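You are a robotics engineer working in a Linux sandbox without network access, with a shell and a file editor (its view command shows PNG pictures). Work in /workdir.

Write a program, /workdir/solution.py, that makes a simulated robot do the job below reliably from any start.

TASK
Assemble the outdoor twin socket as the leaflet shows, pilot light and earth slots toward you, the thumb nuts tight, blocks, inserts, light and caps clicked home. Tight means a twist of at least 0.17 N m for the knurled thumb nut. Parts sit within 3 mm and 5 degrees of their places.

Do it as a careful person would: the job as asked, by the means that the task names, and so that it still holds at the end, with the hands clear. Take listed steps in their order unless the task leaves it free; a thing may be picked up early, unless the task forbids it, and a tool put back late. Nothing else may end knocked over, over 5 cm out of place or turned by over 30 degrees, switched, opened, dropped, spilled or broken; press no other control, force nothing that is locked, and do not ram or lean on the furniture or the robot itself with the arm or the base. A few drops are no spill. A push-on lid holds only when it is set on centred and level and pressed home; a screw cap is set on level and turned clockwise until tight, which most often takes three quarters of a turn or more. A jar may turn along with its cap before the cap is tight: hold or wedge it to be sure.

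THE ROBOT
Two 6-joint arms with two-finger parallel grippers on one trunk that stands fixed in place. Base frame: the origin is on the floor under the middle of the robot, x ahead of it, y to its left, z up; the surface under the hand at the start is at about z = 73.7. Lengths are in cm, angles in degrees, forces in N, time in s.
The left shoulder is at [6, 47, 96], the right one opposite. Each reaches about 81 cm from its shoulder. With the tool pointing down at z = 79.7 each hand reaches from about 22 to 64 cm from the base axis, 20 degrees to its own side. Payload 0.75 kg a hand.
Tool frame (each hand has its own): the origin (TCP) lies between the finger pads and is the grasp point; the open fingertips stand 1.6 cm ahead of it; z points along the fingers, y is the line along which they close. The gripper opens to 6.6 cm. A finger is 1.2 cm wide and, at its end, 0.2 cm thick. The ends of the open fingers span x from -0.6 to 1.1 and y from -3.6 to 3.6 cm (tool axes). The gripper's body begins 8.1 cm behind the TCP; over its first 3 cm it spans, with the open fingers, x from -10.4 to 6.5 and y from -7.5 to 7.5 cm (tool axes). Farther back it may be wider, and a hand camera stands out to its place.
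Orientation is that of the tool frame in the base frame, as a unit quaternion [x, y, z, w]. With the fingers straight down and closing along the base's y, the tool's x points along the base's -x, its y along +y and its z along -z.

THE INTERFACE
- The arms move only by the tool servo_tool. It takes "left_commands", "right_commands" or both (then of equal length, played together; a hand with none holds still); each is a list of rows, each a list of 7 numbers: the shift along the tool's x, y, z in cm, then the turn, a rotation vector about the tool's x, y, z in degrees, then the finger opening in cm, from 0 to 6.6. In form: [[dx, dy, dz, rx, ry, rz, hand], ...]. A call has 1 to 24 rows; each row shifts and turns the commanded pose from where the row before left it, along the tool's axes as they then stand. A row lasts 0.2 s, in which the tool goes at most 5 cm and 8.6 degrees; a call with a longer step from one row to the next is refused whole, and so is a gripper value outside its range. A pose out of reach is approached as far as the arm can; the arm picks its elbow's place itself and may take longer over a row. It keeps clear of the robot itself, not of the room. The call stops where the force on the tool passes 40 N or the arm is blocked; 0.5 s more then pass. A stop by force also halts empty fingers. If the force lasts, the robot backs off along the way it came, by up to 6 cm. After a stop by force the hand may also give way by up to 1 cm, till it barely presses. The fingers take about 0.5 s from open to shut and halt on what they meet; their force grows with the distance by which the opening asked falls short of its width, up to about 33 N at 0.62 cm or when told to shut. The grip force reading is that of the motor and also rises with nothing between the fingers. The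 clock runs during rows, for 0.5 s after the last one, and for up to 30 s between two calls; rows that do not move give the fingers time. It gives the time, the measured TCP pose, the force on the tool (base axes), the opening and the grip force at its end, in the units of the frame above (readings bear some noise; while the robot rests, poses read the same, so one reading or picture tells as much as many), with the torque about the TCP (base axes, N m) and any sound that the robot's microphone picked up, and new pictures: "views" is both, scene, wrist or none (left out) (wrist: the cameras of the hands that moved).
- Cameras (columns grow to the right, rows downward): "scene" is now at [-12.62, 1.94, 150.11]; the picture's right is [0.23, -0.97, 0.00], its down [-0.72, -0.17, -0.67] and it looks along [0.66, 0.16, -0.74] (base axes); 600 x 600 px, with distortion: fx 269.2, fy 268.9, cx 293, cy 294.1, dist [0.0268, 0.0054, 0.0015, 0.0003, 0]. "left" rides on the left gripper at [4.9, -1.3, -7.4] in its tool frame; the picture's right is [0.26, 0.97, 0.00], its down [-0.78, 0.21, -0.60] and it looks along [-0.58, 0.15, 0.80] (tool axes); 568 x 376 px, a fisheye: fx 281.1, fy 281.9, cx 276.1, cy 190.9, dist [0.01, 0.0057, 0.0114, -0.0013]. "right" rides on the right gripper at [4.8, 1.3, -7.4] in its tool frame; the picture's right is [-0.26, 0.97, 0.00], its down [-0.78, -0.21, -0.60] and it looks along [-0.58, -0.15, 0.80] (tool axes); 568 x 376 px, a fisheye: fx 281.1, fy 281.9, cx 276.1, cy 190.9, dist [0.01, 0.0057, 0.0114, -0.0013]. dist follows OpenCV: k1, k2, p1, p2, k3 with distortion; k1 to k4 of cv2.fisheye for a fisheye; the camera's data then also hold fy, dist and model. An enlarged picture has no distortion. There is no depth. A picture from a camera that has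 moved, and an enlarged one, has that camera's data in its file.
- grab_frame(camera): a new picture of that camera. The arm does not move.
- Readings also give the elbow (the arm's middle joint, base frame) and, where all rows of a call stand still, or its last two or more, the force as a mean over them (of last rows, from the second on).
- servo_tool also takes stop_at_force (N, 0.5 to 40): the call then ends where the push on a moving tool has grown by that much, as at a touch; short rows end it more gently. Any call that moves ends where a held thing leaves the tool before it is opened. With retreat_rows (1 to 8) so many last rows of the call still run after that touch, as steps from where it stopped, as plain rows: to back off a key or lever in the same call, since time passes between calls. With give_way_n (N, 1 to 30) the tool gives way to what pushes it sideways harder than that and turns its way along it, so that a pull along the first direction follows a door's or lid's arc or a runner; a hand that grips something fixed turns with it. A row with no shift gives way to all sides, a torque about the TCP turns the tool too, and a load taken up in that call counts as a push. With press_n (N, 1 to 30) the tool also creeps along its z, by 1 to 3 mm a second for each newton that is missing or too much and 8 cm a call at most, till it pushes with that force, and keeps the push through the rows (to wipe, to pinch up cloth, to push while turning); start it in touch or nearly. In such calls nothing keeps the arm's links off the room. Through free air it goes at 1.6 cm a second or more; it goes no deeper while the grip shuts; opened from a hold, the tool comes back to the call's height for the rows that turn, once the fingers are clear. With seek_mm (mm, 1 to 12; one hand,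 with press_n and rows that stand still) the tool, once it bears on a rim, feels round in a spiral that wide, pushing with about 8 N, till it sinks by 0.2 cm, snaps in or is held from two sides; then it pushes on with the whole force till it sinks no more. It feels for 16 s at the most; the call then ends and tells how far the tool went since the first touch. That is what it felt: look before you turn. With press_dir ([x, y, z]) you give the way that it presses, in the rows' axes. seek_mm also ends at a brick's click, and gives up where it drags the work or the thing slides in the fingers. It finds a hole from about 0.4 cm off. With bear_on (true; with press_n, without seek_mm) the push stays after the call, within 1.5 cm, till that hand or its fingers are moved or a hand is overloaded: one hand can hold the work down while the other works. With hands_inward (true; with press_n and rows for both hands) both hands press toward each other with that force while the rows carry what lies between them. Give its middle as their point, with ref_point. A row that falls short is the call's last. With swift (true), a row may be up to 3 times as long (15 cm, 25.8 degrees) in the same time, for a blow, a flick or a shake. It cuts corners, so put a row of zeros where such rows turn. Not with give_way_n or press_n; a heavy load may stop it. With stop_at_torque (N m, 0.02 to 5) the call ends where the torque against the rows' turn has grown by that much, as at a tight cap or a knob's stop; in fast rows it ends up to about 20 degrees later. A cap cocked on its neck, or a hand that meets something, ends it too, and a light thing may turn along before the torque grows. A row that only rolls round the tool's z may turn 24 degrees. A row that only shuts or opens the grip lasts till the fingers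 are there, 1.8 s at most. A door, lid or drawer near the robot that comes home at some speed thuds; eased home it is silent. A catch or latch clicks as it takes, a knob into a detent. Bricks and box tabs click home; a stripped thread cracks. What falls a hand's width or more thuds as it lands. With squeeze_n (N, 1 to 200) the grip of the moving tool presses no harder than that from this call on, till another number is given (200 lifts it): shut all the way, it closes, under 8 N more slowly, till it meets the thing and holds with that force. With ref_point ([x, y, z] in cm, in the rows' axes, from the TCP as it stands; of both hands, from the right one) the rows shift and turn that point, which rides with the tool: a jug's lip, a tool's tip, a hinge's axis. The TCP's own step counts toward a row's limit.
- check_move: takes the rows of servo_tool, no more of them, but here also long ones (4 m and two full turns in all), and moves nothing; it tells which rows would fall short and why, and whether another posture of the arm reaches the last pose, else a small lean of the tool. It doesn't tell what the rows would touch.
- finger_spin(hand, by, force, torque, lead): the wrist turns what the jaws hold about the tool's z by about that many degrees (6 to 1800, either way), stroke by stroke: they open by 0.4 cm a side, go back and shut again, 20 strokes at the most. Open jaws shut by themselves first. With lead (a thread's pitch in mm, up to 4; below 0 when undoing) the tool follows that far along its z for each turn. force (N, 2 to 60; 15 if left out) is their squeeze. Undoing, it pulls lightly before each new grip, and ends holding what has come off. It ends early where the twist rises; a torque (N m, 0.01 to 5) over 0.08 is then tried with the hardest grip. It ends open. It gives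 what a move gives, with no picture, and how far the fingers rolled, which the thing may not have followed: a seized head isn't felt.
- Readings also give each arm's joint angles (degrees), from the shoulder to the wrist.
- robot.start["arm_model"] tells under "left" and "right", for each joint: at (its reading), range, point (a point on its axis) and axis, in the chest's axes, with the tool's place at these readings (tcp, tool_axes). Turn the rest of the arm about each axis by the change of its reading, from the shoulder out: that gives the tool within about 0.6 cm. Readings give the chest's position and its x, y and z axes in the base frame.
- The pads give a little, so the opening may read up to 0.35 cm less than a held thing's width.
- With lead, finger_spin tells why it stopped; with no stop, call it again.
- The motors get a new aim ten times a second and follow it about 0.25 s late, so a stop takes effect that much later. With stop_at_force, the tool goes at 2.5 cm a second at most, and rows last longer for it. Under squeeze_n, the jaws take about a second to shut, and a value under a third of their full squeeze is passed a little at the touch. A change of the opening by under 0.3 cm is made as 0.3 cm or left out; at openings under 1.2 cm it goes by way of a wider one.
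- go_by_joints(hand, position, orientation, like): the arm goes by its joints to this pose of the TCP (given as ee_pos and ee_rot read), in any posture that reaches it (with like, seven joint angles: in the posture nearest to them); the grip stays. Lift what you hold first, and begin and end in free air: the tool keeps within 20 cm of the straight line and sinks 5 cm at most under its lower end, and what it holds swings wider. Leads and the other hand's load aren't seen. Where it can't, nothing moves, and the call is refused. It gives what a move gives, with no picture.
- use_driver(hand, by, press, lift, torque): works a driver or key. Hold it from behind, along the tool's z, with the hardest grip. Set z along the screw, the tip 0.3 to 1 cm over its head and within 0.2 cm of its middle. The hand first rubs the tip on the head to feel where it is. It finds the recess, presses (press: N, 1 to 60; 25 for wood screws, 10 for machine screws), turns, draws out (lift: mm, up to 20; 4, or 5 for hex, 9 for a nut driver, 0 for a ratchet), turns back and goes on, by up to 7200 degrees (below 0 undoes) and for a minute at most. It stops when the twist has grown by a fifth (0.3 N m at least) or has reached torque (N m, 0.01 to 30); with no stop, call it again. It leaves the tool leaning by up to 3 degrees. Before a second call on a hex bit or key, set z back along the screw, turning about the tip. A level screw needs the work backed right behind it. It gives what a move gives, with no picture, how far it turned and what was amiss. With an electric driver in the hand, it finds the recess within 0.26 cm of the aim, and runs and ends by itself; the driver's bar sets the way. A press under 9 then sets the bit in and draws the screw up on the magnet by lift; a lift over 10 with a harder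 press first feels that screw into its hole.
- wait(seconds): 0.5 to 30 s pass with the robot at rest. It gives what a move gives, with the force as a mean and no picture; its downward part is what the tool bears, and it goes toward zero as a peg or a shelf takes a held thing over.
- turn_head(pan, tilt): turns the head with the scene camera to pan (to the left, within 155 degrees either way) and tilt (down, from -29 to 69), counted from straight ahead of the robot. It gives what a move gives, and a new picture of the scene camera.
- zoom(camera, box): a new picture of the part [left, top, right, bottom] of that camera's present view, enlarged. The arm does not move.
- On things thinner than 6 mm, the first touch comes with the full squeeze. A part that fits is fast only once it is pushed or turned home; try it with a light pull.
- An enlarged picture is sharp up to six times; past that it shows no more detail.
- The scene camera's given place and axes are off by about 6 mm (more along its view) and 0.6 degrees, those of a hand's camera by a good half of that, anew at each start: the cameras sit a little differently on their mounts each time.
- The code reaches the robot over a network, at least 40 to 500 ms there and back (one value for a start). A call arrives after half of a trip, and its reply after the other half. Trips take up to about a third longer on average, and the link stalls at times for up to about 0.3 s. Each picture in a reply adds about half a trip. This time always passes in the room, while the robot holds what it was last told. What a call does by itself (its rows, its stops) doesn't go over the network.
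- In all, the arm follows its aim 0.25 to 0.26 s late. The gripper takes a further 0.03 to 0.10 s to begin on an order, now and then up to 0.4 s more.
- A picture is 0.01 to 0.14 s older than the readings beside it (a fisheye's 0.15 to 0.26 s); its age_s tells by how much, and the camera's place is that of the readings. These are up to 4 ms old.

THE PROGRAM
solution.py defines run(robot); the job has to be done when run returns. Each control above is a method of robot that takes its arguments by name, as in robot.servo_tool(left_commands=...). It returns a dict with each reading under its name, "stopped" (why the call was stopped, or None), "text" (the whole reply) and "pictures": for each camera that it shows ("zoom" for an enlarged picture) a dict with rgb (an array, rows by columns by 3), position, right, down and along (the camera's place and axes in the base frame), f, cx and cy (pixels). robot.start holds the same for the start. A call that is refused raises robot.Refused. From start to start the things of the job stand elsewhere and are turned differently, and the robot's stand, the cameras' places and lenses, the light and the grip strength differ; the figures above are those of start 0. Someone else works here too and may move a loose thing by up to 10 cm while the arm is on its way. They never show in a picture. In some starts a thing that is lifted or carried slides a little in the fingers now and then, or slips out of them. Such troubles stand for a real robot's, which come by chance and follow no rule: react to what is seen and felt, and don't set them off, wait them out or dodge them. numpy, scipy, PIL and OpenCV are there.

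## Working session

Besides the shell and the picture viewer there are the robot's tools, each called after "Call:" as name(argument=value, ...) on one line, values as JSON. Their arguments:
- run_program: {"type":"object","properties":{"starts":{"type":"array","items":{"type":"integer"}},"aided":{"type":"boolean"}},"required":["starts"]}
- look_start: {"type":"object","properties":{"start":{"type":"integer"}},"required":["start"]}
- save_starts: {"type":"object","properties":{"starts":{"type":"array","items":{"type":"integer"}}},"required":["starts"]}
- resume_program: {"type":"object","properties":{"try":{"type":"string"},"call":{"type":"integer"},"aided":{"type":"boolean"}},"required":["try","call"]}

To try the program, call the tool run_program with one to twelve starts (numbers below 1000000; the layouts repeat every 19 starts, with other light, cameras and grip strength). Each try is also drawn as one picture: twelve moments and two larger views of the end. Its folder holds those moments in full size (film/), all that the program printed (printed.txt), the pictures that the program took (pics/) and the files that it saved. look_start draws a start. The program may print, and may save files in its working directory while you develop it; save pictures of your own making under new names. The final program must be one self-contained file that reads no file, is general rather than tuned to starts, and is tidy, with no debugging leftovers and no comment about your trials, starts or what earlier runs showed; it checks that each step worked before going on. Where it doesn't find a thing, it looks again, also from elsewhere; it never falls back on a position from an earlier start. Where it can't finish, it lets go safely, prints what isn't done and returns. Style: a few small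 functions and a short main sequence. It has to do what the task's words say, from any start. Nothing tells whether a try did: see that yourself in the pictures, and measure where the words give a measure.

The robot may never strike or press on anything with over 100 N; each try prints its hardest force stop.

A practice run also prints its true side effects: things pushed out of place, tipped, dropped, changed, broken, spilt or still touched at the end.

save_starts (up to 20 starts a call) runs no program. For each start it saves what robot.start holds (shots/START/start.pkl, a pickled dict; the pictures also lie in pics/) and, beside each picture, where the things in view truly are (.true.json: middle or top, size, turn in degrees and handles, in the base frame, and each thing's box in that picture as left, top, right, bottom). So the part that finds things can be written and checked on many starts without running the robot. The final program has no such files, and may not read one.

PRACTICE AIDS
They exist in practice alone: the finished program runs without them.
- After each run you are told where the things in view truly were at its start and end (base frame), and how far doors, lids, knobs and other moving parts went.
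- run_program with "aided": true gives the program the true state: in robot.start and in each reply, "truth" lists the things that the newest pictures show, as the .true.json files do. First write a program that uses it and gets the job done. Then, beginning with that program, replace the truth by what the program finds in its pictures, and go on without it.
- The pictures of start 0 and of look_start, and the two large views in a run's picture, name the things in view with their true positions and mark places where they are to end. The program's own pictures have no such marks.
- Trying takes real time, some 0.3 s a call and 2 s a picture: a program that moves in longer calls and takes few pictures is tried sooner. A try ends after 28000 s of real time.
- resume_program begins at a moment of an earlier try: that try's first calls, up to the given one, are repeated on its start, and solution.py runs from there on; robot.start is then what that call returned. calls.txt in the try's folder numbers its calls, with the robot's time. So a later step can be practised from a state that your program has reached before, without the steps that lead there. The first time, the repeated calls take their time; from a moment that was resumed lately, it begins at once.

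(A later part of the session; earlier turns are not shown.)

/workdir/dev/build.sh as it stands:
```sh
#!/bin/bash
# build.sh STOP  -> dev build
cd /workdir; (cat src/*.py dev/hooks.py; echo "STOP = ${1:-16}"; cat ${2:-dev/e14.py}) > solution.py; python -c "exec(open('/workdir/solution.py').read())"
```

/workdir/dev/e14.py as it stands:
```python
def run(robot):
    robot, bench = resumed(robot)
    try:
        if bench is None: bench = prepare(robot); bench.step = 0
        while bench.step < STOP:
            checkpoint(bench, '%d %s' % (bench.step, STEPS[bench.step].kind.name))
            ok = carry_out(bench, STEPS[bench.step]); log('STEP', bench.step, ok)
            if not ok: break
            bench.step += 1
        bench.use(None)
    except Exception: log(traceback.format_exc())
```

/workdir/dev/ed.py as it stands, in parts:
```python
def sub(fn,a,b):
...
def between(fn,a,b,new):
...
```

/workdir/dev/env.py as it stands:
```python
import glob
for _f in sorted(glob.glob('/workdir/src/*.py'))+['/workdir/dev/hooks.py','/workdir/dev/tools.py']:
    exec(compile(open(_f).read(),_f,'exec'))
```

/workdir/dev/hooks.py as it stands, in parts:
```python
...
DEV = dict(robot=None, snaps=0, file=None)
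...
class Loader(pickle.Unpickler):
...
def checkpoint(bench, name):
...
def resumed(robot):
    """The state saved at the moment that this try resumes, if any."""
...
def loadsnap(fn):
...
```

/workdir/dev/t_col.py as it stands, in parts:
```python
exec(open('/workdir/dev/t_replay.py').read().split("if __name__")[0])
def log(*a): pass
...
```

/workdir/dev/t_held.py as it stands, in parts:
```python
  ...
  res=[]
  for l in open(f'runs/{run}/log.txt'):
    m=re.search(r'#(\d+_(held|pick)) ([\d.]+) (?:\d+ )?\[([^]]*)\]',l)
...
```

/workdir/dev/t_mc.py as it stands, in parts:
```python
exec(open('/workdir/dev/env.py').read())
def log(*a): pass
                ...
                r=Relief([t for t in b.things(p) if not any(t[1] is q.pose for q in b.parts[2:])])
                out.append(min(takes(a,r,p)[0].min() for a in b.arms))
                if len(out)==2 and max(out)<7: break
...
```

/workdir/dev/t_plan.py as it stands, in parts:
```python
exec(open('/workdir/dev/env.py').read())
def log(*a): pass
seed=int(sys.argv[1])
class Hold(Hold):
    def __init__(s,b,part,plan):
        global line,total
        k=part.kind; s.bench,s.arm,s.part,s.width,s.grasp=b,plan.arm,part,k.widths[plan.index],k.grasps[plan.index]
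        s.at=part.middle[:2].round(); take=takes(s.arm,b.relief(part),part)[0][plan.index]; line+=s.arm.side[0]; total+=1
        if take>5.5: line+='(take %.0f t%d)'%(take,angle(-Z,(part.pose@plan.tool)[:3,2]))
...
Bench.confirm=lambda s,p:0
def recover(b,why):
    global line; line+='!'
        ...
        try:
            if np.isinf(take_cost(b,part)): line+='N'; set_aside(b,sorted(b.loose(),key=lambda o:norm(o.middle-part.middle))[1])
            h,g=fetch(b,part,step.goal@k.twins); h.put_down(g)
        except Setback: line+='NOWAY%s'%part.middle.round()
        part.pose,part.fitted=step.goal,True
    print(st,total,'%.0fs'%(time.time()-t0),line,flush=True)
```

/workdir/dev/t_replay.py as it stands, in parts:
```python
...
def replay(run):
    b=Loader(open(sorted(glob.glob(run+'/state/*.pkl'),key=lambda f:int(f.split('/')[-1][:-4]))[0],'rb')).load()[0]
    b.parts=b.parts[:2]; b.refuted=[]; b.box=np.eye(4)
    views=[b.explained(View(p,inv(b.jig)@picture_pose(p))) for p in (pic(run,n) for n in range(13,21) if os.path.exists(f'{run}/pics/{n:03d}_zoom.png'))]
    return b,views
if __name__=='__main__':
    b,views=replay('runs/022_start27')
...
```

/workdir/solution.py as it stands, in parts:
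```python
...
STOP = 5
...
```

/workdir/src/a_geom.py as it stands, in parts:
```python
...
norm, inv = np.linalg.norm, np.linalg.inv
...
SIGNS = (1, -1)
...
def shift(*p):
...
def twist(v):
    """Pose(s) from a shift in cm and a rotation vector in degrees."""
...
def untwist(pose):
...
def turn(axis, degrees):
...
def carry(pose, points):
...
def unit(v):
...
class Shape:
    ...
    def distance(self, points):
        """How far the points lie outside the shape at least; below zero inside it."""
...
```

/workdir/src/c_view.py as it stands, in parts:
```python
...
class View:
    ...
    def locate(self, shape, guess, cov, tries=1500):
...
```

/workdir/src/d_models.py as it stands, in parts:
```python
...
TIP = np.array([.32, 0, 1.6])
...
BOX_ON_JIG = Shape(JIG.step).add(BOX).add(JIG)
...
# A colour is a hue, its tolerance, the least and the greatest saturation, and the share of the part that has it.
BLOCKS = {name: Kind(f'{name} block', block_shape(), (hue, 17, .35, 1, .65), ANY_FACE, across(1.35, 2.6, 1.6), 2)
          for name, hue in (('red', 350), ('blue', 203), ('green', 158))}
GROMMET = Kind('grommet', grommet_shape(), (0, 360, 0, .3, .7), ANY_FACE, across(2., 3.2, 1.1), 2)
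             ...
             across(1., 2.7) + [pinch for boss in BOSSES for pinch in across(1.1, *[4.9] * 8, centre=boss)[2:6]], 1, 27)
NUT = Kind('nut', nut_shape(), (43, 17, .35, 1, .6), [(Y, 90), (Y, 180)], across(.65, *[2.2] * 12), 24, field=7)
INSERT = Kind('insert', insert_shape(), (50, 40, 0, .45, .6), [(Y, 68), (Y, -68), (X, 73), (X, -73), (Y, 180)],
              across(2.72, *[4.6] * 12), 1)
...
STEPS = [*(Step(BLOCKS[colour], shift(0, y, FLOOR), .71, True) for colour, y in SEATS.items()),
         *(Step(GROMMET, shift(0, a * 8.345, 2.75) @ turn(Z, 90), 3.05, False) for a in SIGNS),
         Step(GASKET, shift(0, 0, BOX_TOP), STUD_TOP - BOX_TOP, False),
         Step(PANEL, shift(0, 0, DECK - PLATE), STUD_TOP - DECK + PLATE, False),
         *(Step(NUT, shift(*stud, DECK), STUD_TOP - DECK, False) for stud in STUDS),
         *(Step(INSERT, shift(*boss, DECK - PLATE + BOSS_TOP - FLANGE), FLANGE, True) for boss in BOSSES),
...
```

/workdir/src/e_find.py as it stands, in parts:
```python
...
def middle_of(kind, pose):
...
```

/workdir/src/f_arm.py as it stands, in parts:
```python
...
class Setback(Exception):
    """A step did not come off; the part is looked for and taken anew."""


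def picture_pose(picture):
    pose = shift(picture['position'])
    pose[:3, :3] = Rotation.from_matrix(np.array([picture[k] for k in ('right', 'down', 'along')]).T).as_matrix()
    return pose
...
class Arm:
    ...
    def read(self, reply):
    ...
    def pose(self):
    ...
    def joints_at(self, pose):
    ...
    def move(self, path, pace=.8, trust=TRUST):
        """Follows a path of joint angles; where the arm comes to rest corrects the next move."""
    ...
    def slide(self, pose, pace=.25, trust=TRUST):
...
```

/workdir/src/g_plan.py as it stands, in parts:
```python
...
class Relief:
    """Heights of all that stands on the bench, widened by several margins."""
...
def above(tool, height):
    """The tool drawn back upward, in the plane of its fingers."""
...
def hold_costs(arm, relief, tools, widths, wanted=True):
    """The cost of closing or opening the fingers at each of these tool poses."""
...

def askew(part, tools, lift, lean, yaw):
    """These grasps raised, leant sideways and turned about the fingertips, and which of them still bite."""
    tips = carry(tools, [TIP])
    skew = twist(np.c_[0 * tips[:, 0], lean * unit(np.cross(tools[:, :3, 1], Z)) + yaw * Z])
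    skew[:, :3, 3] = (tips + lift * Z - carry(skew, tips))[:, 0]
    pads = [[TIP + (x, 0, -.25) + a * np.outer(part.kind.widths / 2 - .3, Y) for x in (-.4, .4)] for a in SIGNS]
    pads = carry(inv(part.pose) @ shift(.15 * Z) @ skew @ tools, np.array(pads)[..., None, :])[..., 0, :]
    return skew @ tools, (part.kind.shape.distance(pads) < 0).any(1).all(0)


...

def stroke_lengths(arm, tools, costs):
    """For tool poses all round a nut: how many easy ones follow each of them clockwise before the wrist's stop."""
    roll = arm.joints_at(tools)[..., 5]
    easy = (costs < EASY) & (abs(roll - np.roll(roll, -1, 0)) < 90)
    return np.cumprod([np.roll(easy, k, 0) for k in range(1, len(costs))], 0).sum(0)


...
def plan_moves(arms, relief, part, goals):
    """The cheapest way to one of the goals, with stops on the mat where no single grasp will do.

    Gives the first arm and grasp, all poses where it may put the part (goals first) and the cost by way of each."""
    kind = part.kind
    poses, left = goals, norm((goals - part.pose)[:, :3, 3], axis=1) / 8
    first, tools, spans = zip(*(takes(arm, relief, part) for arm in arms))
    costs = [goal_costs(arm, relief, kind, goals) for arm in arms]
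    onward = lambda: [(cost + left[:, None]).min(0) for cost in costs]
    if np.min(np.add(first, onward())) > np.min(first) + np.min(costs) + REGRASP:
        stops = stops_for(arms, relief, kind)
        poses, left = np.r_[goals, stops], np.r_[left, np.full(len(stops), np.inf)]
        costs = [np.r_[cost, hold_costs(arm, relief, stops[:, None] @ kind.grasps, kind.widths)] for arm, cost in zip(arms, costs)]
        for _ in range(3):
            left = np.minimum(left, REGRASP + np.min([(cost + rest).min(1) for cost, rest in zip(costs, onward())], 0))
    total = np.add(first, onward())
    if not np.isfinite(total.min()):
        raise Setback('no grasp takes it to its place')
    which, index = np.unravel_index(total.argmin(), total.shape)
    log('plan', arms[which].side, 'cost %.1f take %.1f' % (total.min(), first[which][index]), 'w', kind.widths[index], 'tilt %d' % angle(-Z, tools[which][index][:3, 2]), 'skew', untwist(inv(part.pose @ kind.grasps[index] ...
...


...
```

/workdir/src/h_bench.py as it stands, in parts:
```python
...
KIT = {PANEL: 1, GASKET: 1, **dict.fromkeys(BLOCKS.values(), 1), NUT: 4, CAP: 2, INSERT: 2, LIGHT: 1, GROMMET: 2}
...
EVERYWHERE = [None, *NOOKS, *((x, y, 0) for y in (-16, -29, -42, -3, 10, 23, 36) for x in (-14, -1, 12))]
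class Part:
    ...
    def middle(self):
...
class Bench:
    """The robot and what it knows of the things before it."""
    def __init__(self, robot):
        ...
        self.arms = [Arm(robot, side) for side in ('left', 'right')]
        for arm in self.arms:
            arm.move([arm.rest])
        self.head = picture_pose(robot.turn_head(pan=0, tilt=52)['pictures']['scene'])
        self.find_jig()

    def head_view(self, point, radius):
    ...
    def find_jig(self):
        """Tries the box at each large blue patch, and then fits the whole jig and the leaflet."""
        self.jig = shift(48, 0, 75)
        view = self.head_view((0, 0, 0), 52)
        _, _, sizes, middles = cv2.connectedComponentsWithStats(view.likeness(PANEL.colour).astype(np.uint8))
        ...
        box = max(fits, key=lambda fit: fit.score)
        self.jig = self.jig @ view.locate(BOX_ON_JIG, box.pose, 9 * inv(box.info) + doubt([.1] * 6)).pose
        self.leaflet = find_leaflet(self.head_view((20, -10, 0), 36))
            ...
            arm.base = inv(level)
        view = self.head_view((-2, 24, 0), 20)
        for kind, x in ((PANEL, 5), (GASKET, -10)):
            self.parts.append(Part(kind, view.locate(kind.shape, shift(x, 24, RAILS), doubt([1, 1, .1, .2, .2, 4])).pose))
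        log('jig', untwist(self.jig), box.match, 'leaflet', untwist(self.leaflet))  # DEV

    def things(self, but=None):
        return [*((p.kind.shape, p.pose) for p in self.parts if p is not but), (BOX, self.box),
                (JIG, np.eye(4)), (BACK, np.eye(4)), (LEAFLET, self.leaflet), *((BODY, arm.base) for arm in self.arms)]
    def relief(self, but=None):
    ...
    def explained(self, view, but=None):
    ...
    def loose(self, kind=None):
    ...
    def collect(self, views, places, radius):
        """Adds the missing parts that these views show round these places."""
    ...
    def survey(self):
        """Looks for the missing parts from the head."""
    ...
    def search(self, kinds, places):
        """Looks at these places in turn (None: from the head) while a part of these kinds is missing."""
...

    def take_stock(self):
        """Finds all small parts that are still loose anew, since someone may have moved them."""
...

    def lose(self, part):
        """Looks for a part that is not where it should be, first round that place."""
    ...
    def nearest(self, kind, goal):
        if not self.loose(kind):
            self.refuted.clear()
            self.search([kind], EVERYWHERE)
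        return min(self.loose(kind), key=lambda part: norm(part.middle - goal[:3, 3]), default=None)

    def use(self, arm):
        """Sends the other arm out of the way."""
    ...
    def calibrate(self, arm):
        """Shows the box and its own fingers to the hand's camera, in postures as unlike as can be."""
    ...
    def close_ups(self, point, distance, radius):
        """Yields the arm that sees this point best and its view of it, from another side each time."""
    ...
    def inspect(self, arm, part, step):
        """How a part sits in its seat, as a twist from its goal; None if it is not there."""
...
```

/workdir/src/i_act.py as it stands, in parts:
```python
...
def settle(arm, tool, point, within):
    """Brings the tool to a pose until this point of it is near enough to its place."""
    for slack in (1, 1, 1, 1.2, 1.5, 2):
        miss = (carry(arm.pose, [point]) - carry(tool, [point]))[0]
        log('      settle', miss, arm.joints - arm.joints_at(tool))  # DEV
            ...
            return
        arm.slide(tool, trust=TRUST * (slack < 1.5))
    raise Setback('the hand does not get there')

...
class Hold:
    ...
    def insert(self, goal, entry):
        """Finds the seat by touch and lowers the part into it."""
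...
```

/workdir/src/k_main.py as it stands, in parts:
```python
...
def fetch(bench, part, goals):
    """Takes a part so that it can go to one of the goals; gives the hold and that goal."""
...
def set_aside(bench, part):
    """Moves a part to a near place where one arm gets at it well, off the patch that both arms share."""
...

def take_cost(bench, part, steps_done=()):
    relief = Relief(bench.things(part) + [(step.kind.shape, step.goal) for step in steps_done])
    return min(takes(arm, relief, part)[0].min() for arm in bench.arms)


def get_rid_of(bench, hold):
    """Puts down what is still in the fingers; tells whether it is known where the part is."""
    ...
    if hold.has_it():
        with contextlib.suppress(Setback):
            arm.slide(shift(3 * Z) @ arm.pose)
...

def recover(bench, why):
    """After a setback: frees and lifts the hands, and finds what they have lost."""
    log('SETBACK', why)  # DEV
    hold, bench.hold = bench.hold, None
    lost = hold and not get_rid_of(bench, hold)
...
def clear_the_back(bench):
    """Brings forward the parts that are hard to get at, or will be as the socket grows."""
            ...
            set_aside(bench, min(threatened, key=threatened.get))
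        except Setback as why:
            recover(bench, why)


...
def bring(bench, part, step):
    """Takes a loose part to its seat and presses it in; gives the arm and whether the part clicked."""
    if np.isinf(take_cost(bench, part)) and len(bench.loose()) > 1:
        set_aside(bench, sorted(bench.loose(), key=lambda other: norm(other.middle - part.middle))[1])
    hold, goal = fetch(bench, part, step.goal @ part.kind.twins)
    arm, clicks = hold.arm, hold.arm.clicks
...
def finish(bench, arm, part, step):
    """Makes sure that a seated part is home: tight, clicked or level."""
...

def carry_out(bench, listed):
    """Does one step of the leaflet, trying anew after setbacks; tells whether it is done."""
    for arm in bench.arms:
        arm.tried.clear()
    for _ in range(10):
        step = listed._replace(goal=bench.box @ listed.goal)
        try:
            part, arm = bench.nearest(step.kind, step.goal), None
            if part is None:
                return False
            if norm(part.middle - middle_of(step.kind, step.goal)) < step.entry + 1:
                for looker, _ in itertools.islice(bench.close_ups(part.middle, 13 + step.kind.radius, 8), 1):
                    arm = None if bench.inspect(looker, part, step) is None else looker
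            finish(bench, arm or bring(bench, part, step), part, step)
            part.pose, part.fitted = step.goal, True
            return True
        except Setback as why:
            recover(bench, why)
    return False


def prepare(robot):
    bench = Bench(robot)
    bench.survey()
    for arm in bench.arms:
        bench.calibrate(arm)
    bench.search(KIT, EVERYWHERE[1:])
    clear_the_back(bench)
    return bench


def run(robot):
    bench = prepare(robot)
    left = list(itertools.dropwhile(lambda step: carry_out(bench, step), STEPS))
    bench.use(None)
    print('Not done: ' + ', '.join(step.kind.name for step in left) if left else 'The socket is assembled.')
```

```bash
cd /workdir && cp -r src /tmp/src_022 && cat dev/ed.py && cat > /tmp/e.py <<'EOF'
import sys; sys.path.insert(0,'/workdir/dev')
from ed import *
between('src/g_plan.py','def askew(','def stroke_lengths(','''def askew(part, tools, widths, lift, slide, lean, yaw):
    """These grasps raised, slid along, leant sideways and turned about the fingertips, and which of them still bite."""
    tips, along = carry(tools, [TIP]), unit(np.cross(tools[:, :3, 1], Z))
    skew = twist(np.c_[0 * along, lean * along + yaw * Z])
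    skew[:, :3, 3] = (tips - carry(skew, tips))[:, 0] + lift * Z + slide * along
    pads = [[TIP + (x, 0, -.25) + a * np.outer(widths / 2 - .3, Y) for x in (-.4, .4)] for a in SIGNS]
    pads = carry(inv(part.pose) @ shift(.15 * Z) @ skew @ tools, np.array(pads)[..., None, :])[..., 0, :]
    return skew @ tools, (part.kind.shape.distance(pads) < 0).any(1).all(0)


@functools.cache
def makeshifts(kind):
    """Ways to come askew at a part, the cheapest first: cost, change of the span, lift, slide, lean and yaw."""
    ways = itertools.product((0, -.4), np.array([0, .08, .17, .3]) * kind.height, np.linspace(-.5, .5, 5) * kind.radius,
                             (0, -7, 7, -14, 14, -20, 20), (0, 7) if len(kind.grasps) > 1000 else range(-36, 37, 9))
    return sorted((2 - 12 * narrow + 3 * lift + 10 * abs(slide) / kind.radius + (lean / 9) ** 2 + abs(yaw) / 15,
                   narrow + .3 * (abs(yaw) // 9), lift, slide, lean, yaw) for narrow, lift, slide, lean, yaw in ways)


def takes(arms, relief, part):
    """For each arm and grasp: the cost of taking the part so, the tool's pose and the width that the fingers must span.

    Where the part is hard to get at, the hand may come askew and set it straight by closing."""
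    straight, widths = part.pose @ part.kind.grasps, part.kind.widths
    costs = np.array([hold_costs(arm, relief, straight, widths) for arm in arms])
    tools, spans = np.array([straight] * 2), np.array([widths] * 2)
    for extra, wider, *way in makeshifts(part.kind):
        if costs.min() < extra + 2.5:
            break
        others, bites = askew(part, straight, widths, *way)
        for k, arm in enumerate(arms):
            cost = extra + hold_costs(arm, relief, others, widths + wider, bites & ((abs(way[3]) < 10) | (widths == widths.min())))
            gain = np.isfinite(hold_costs(arm, relief, above(others, 1.2), widths + wider, cost < costs[k]))
            costs[k, gain], tools[k, gain], spans[k, gain] = cost[gain], others[gain], widths[gain] + wider
    for k, arm in enumerate(arms):
        costs[k] += sum(1.5 * (norm(tools[k] - tool, axis=(1, 2)) < 1) for tool in arm.tried)
    return costs, tools, spans


''')
sub('src/g_plan.py','zip(*(takes(arm, relief, part) for arm in arms))','takes(arms, relief, part)')
sub('src/k_main.py','return min(takes(arm, relief, part)[0].min() for arm in bench.arms)','return takes(bench.arms, relief, part)[0].min()')
sub('src/d_models.py',"(hue, 17, .35, 1, .65)","(hue, 18, .35, 1, .65)")
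sub('src/d_models.py',"('blue', 203), ('green', 158)","('blue', 197), ('green', 154)")
sub('src/d_models.py',"(43, 17, .35, 1, .6)","(43, 21, .35, 1, .6)")
sub('src/d_models.py',"(50, 40, 0, .45, .6)","(0, 360, 0, .45, .7)")
sub('src/i_act.py','''    for slack in (1, 1, 1, 1.2, 1.5, 2):
''','''    for k, slack in enumerate((1, 1, 1, 1.2, 1.5, 2)):
''')
sub('src/i_act.py','''            return
        arm.slide(tool, trust''','''            return
        if k and norm(miss) > 1:
            break
        arm.slide(tool, trust''')
between('src/h_bench.py','    def take_stock(','    def lose(','')
EOF
python /tmp/e.py; sed -i 's/min(takes(a,r,p)\[0\].min() for a in b.arms)/takes(b.arms,r,p)[0].min()/' dev/t_mc.py; sed -i 's/takes(s.arm,b.relief(part),part)\[0\]\[plan.index\]/takes(b.arms,b.relief(part),part)[0][b.arms.index(s.arm),plan.index]/' dev/t_plan.py
cat > dev/t_23.py <<'EOF'
exec(open('/workdir/dev/env.py').read())
b,lens,n,t=Loader(open('runs/022_start23/state/269.pkl','rb')).load()
v,items=loadsnap('runs/022_start23/snaps/079_examine.pkl')
p=[q for q in b.loose(GROMMET) if q.middle[0]>5][0]
for dx,yaw in ((0,0),(-.2,0),(-.2,4),(-.2,-4),(-.5,0),(-1,0)):
    p.pose=shift(dx*X)@items[0][1]@turn(Z,yaw); r=b.relief(p)
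    t0=time.time(); c,T,s=takes(b.arms,r,p); i=np.unravel_index(c.argmin(),c.shape); print('  ',i[0],c[i].round(1),np.isfinite(c).sum(),s[i],untwist(inv(p.pose@p.kind.grasps[i[1]]@shift(TIP))@T[i]@shift(TIP)).round(1),b.arms[i[0]].joints_at(T[i]).round(),'%.1fs'%(time.time()-t0))
EOF
python dev/t_23.py & python dev/t_mc.py 13 8; wait
```

```text
def sub(fn,a,b):
    s=open(fn).read(); assert a in s,(fn,a); open(fn,'w').write(s.replace(a,b,1))
def between(fn,a,b,new):
    s=open(fn).read(); i=s.index(a); j=s.index(b,i) if b else len(s); open(fn,'w').write(s[:i]+new+s[j:])
13 nut [11.1  3.   0.6] [13.4 12.8 12.2 12.5 12.  14.4] 10s
13 insert [12.8 -3.3  1.7] [19.8 17.1 16.8 17.5 16.2 20. ] 14s
8 cap [11.  -4.1  1.2] [14.  13.4 13.1 13.4 12.9 14.7] 9s
   0 15.5 18 3.5 [ -0.7   0.   -0.2   8.4   0.  -14.4] [-38.  61.  46. -13.  44.  -6.] 4.7s
   0 19.2 20 3.5 [ -0.5  -0.    0.2  14.6   0.  -16.4] [-36.  64.  40. -21.  50.  -2.] 6.8s
   0 16.2 16 3.5 [ -0.6   0.    0.    9.1   0.  -13.9] [-38.  63.  41. -10.  49. -12.] 5.3s
   0 19.2 19 2.3 [-0.7 -0.  -0.3 24.5  0.  29.9] [-44.  63.  40.  13.  52. -63.] 6.8s
   0 21.6 4 2.3 [  0.8  -0.   -0.8 -26.7   0.1 -24.1] [-28.  68.  41. -53.  57.  88.] 7.4s
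   0 24.3 1 2.3 [-1.2 -0.  -0.4 23.7  0.1 33.7] [-40.  62.  42.  -2.  52. -56.] 8.2s
```

```bash
cd /workdir && cat > dev/t_resurvey.py <<'EOF'
exec(open('/workdir/dev/t_replay.py').read().split("if __name__")[0])
L=[]
def log(*a): L.append(a)
for run in sys.argv[1:]:
    b0=Loader(open(sorted(glob.glob(run+'/state/*.pkl'),key=lambda f:int(f.split('/')[-1][:-4]))[0],'rb')).load()[0]
    import re
    old=[(m[1],np.array(m[2].split(),float)) for m in re.finditer(r'\[19 \d+\] found ([a-z ]+) \[([^\]]*)\]',open(run+'/log.txt').read())]+[(p.kind.name,p.middle) for p in b0.parts[:2]]
    b,views=replay(run); b.parts=[]
    for v in views: v.covers=[]; v.explained*=0; b.explained(v)
    L.clear(); t0=time.time()
    b.collect(views,[(x, y, 0) for x in (-14, 0, 14) for y in range(-41, 40, 14)], 7.5)
    new=[(a[1],a[2],a[3]) for a in L]
    print(run[5:],len(views),'%.0fs'%(time.time()-t0),[(n,m.round(1),t) for n,m,t in new if n in('panel','gasket') or float(t.split()[-1])<.27 or not any(n==k and norm(m-c)<1 for k,c in old)],'MISSED',[(k,c) for k,c in old if not any(n==k and norm(m-c)<1 for n,m,_ in new)],flush=True)
EOF
python dev/t_resurvey.py runs/021_* runs/022_start22 & python dev/t_resurvey.py runs/022_start2[37] runs/022_start3*; wait
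```

```text
022_start23 7 30s [('panel', array([ 5.1, 24.1,  2.2]), 'tilt 0 score 0.51'), ('gasket', array([-10. ,  24.1,   1.4]), 'tilt 0 score 0.58')] MISSED []
021_start19 8 33s [('panel', array([ 5.1, 24. ,  2.2]), 'tilt 0 score 0.54'), ('gasket', array([-10. ,  24. ,   1.4]), 'tilt 0 score 0.61')] MISSED []
022_start27 7 31s [('panel', array([ 5.1, 24.1,  2.2]), 'tilt 0 score 0.53'), ('gasket', array([-10. ,  24. ,   1.4]), 'tilt 0 score 0.59'), ('insert', array([ -9.8, -11.6,   1.7]), 'tilt 0 score 0.52')] MISSED []
021_start40 7 32s [('panel', array([ 5.1, 24. ,  2.2]), 'tilt 0 score 0.56'), ('gasket', array([-10. ,  24. ,   1.4]), 'tilt 0 score 0.58')] MISSED []
022_start31 8 33s [('panel', array([ 5.1, 24. ,  2.2]), 'tilt 0 score 0.53'), ('gasket', array([-10. ,  24. ,   1.4]), 'tilt 0 score 0.59')] MISSED []
021_start42 8 30s [('panel', array([ 5.1, 24.1,  2.2]), 'tilt 0 score 0.53'), ('gasket', array([-10. ,  24. ,   1.4]), 'tilt 0 score 0.59')] MISSED []
021_start46 8 31s [('panel', array([ 5.1, 24. ,  2.2]), 'tilt 0 score 0.53'), ('gasket', array([-10. ,  24. ,   1.4]), 'tilt 0 score 0.58'), ('light', array([ -6.6, -34.2,   0.8]), 'tilt 89 score 0.18')] MISSED []
022_start32 7 33s [('panel', array([ 5.1, 24.1,  2.2]), 'tilt 0 score 0.55'), ('gasket', array([-10. ,  24. ,   1.4]), 'tilt 0 score 0.59')] MISSED []
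021_start51 8 30s [('panel', array([ 5.1, 24.1,  2.2]), 'tilt 0 score 0.54'), ('gasket', array([-10. ,  24. ,   1.4]), 'tilt 0 score 0.60')] MISSED []
022_start33 8 31s [('panel', array([ 5.1, 24.1,  2.2]), 'tilt 0 score 0.53'), ('gasket', array([-10. ,  24. ,   1.4]), 'tilt 0 score 0.58')] MISSED []
021_start54 7 32s [('panel', array([ 5.1, 24. ,  2.2]), 'tilt 0 score 0.52'), ('gasket', array([-10. ,  24. ,   1.4]), 'tilt 0 score 0.58')] MISSED [('insert', array([10.13,  1.79,  1.7 ]))]
022_start35 7 31s [('panel', array([ 5.1, 24. ,  2.2]), 'tilt 0 score 0.52'), ('gasket', array([-10. ,  24. ,   1.4]), 'tilt 0 score 0.59')] MISSED [('insert', array([10.14,  1.79,  1.68]))]
022_start37 7 32s [('panel', array([ 5.1, 24. ,  2.2]), 'tilt 0 score 0.53'), ('gasket', array([-10. ,  24. ,   1.4]), 'tilt 0 score 0.56')] MISSED []
022_start22 7 32s [('panel', array([ 5.1, 24. ,  2.2]), 'tilt 0 score 0.56'), ('gasket', array([-10. ,  24. ,   1.4]), 'tilt 0 score 0.56')] MISSED []
```

```bash
cd /workdir && cat > /tmp/e.py <<'EOF'
import sys; sys.path.insert(0,'/workdir/dev')
from ed import *
f='src/h_bench.py'
sub(f,'''        for arm in self.arms:
            arm.move([arm.rest])
        self.head = picture_pose(robot.turn_head(pan=0, tilt=52)['pictures']['scene'])
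        self.find_jig()
''','''        self.gazes = itertools.cycle([(0, 52), (20, 48), (-20, 48), (0, 40)])
        self.head = self.jig = self.leaflet = None
''')
between(f,'        self.jig = shift(48, 0, 75)','        view = self.head_view((0, 0, 0), 52)','''        for arm in self.arms:
            arm.move([arm.rest])
        pan, tilt = next(self.gazes)
        self.head, self.jig = picture_pose(self.robot.turn_head(pan=pan, tilt=tilt)['pictures']['scene']), shift(AHEAD)
''')
sub(f,'''        self.jig = self.jig @ view.locate(BOX_ON_JIG, box.pose''','''        if box.match < .55:
            raise Setback('the box is not to be seen')
        self.jig = self.jig @ view.locate(BOX_ON_JIG, box.pose''')
between(f,'        view = self.head_view((-2, 24, 0), 20)',"        log('jig'",'')
sub(f,'NOOKS = ','AHEAD = (48, 0, 75)      # the middle of what the hands reach, in the base frame\nNOOKS = ')
sub(f,'''    def things(self, but=None):
        return [*((p.kind.shape, p.pose) for p in self.parts if p is not but)''','''    def things(self, *but):
        return [*((p.kind.shape, p.pose) for p in self.parts if p not in but)''')
f='src/k_main.py'
between(f,'def take_cost(','def get_rid_of(','''def take_cost(bench, part, steps_done=(), without=()):
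    things = bench.things(part, *without) + [(step.kind.shape, step.goal) for step in steps_done]
    return takes(bench.arms, Relief(things), part)[0].min()


def make_room(bench, part):
    """Sets aside a neighbour if the hands hardly get at a part for it."""
    near = [other for other in bench.loose() if other.kind.radius < 5 and norm(other.middle - part.middle) < 9]
    if take_cost(bench, part) > take_cost(bench, part, without=near) + 7:
        easiest = min(near, key=lambda other: take_cost(bench, other) + norm(other.middle - part.middle))
        log('make room', easiest.kind.name, easiest.middle)  # DEV
        if easiest is not part:
            set_aside(bench, easiest)


''')
between(f,'    if np.isinf(take_cost(bench, part)) and','    hold, goal = fetch(bench, part, step.goal @','    make_room(bench, part)\n')
between(f,'def carry_out(',None,'''def carry_out(bench, listed):
    """Does one step of the leaflet, from where an earlier attempt has left the part."""
    step = listed._replace(goal=bench.box @ listed.goal)
    part, arm = bench.nearest(step.kind, step.goal), None
    if norm(part.middle - middle_of(step.kind, step.goal)) < step.entry + 1:
        for looker, _ in itertools.islice(bench.close_ups(part.middle, 13 + step.kind.radius, 8), 1):
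            arm = None if bench.inspect(looker, part, step) is None else looker
    finish(bench, arm or bring(bench, part, step), part, step)
    part.pose, part.fitted = step.goal, True


def prepare(bench):
    """Finds all parts, calibrates the arms and makes sure that the parts stay within reach."""
    bench.survey()
    for arm in bench.arms:
        bench.calibrate(arm)
    bench.search(KIT, EVERYWHERE[1:])
    clear_the_back(bench)


def persist(bench, action, *details):
    """Does something, trying anew after setbacks; tells whether it is done."""
    for arm in bench.arms:
        arm.tried.clear()
    for _ in range(10):
        try:
            action(bench, *details)
            return True
        except (Setback, ValueError) as why:
            log('SETBACK', why, '' if isinstance(why, Setback) else traceback.format_exc())  # DEV
            trouble = why
            recover(bench)
    print(f'Giving up: {trouble}.')
    return False


def run(robot):
    bench = Bench(robot)
    ready = persist(bench, Bench.find_jig) and persist(bench, prepare)
    left = list(itertools.dropwhile(lambda step: ready and persist(bench, carry_out, step), STEPS))
    persist(bench, Bench.use, None)
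    print('Not done: ' + ', '.join(step.kind.name for step in left) if left else 'The socket is assembled.')
''')
sub(f,'''def recover(bench, why):''','def recover(bench):')
sub(f,'''    log('SETBACK', why)  # DEV
''','')
sub(f,'''        except Setback as why:
            recover(bench, why)
''','''        except Setback:
            log('SETBACK', traceback.format_exc().split(':')[-1].strip())  # DEV
            recover(bench)
''')
sub('src/h_bench.py','''        return min(self.loose(kind), key=lambda part: norm(part.middle - goal[:3, 3]), default=None)
''','''        if not self.loose(kind):
            raise Setback('it is not to be seen')
        return min(self.loose(kind), key=lambda part: norm(part.middle - goal[:3, 3]))
''')
open('dev/e14.py','w').write('''def run(robot):
    robot, bench = resumed(robot)
    try:
        if bench is None: bench = Bench(robot); assert persist(bench, Bench.find_jig) and persist(bench, prepare); bench.step = 0
        while bench.step < STOP:
            checkpoint(bench, '%d %s' % (bench.step, STEPS[bench.step].kind.name))
            ok = persist(bench, carry_out, STEPS[bench.step]); log('STEP', bench.step, ok)
            if not ok: break
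            bench.step += 1
        bench.use(None)
    except Exception: log(traceback.format_exc())
''')
EOF
python /tmp/e.py; python --version; python -c "
import pickle,itertools; pickle.dumps(itertools.cycle([1]))"
```

```text
Python 3.13.15<string>:2: DeprecationWarning: Pickle, copy, and deepcopy support will be removed from itertools in Python 3.14.
```

```bash
cd /workdir && sed -i 's/contextlib.suppress(Setback)/contextlib.suppress(*TROUBLE)/; s/except (Setback, ValueError) as why/except TROUBLE as why/' src/k_main.py && python - <<'EOF'
import sys; sys.path.insert(0,'/workdir/dev')
from ed import *
sub('src/f_arm.py','''taken anew."""

''','''taken anew."""


TROUBLE = (Setback, ValueError)      # the latter comes of a picture that nothing can be fitted to

''')
sub('dev/t_plan.py',"if np.isinf(take_cost(b,part)): line+='N'; set_aside(b,sorted(b.loose(),key=lambda o:norm(o.middle-part.middle))[1])","make_room(b,part)")
sub('dev/t_plan.py',"def recover(b,why)","def recover(b)")
sub('dev/t_plan.py',"def log(*a): pass","def log(*a):\n    global line\n    if a[0]=='make room': line+='N[%s]'%a[1]")
EOF
python dev/t_plan.py 0 0 1 2 3 4 5 6 7 8 9 & python dev/t_plan.py 0 10 11 12 13 14 15 16 17 18; wait; dev/build.sh 16
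```

```text
0 26 26s clear: bl:rrl re:rl gr:l gr:l gr:lrl ga:l pa:l nu:l nu:l nu:rl nu:rl in:l in:ll li:r(take 7 t0)l ca:l ca:rl
10 25 27s clear:lins[12. -5.]>[ -3. -17.] bl:rrl re:rl gr:rrl gr:l gr:r ga:l pa:l nu:l nu:r nu:rl nu:r in:rl in:rl li:r ca:l ca:l
11 26 20s clear: bl:rrl re:rl gr:rrl gr:ll gr:r ga:l pa:l nu:rl nu:r nu:rl nu:r in:r in:rl li:r ca:l ca:rl
1 24 23s clear:rins[10. -9.]>[  4. -16.] bl:rrl re:rl gr:ll gr:rl gr:r ga:l pa:l nu:l nu:r nu:rl nu:r in:r in:r li:rr ca:l ca:r
2 20 21s clear: bl:rr re:r(put 6 t57)l(put 6 t12) gr:l(put 7 t42) gr:rl gr:r ga:l pa:l nu:l nu:r nu:l nu:r in:r in:r li:rr ca:r ca:r
12 25 29s clear:lnut[12.  4.]>[ 4. 12.]l(take 6 t36)ins[11. -3.]>[-11.  -2.] bl:rrl re:rl gr:l gr:rl gr:rr ga:l pa:l nu:l nu:r nu:rl nu:r in:l in:r li:r(take 8 t16)r ca:l ca:r
3 24 23s clear:l(take 7 t30)gro[10.  1.]>[ 5. 12.] bl:rrl re:rl gr:l gr:l gr:r ga:l pa:l nu:l nu:r nu:rl nu:r in:rr in:rl li:rr ca:l ca:r
13 24 36s clear:l(take 11 t27)nut[11.  3.]>[ 6. 12.]r(take 13 t44)ins[13. -3.]>[  5. -17.] bl:rl re:rll gr:r(take 6 t54)l gr:rl gr:r ga:l pa:l nu:l nu:r nu:rl nu:r in:r in:r li:r(take 9 t49) ca:r ca:r
4 26 27s clear:l(take 11 t30)gro[ 9. -4.]>[-11.   2.] bl:rl re:rl gr:rll gr:l gr:r ga:l pa:l nu:rl nu:r nu:rl nu:r in:ll in:rl li:r ca:l ca:rl
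14 26 28s clear:l(take 9 t30)cap[13.  4.]>[-13.   9.] bl:rrl re:rl gr:rrl gr:l gr:rr ga:l pa:l nu:l nu:r nu:rl nu:r in:rr in:rl li:r ca:l ca:r
5 28 28s clear:lins[9. 1.]>[ 7. 12.] bl:rrl re:rll gr:rl gr:rl gr:rrr ga:l pa:l nu:rl nu:r nu:rl nu:rr in:r in:l li:r(take 6 t42) ca:r ca:r
15 24 23s clear: bl:rr re:rr gr:rr gr:rl gr:r ga:l pa:l nu:rl nu:r nu:rl nu:r in:r in:rl li:rr ca:r ca:r
6 23 20s clear: bl:rr re:rrl gr:rrl gr:ll gr:r ga:l pa:l nu:l nu:r nu:rl nu:r in:r in:r li:r(take 9 t48) ca:l ca:r
7 25 25s clear:l(take 6 t36)ins[13. -0.]>[ 6. 12.] bl:rl re:rl gr:l gr:l gr:r ga:l pa:l nu:rl nu:r nu:rl nu:r in:ll in:rl li:rr ca:l ca:rl
16 27 31s clear:lins[10.  2.]>[ 7. 12.]r(take 10 t28)cap[10. -8.]>[  5. -17.] bl:rrl re:rl gr:rrl gr:l gr:r ga:l pa:l nu:rl nu:r nu:rl nu:r in:l in:rl li:rr ca:r ca:l
17 24 26s clear:lins[11.  3.]>[ 7. 12.] bl:rl re:rrl gr:l gr:rl gr:r ga:l pa:l nu:rl nu:r nu:rl nu:r in:l in:r li:rr ca:r ca:r
8 26 33s clear:lnut[11.  7.]>[ 4. 12.]l(take 14 t37)cap[11. -4.]>[-12.   4.] bl:rll re:rrl gr:rl gr:rl gr:r ga:l pa:l nu:l nu:r nu:l nu:r in:rr in:rl li:r ca:l ca:r
18 26 23s clear:r(take 7 t39)gro[12. -7.]>[  5. -20.] bl:rrl re:rl gr:rll gr:rl gr:r ga:l pa:l nu:l nu:r nu:rl nu:r in:r in:rl li:rr ca:l ca:l
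9 24 20s clear: bl:rl re:rrl gr:rrl gr:l gr:r ga:l pa:l nu:l nu:r nu:rl nu:r in:r in:rl li:rr ca:l ca:r
```

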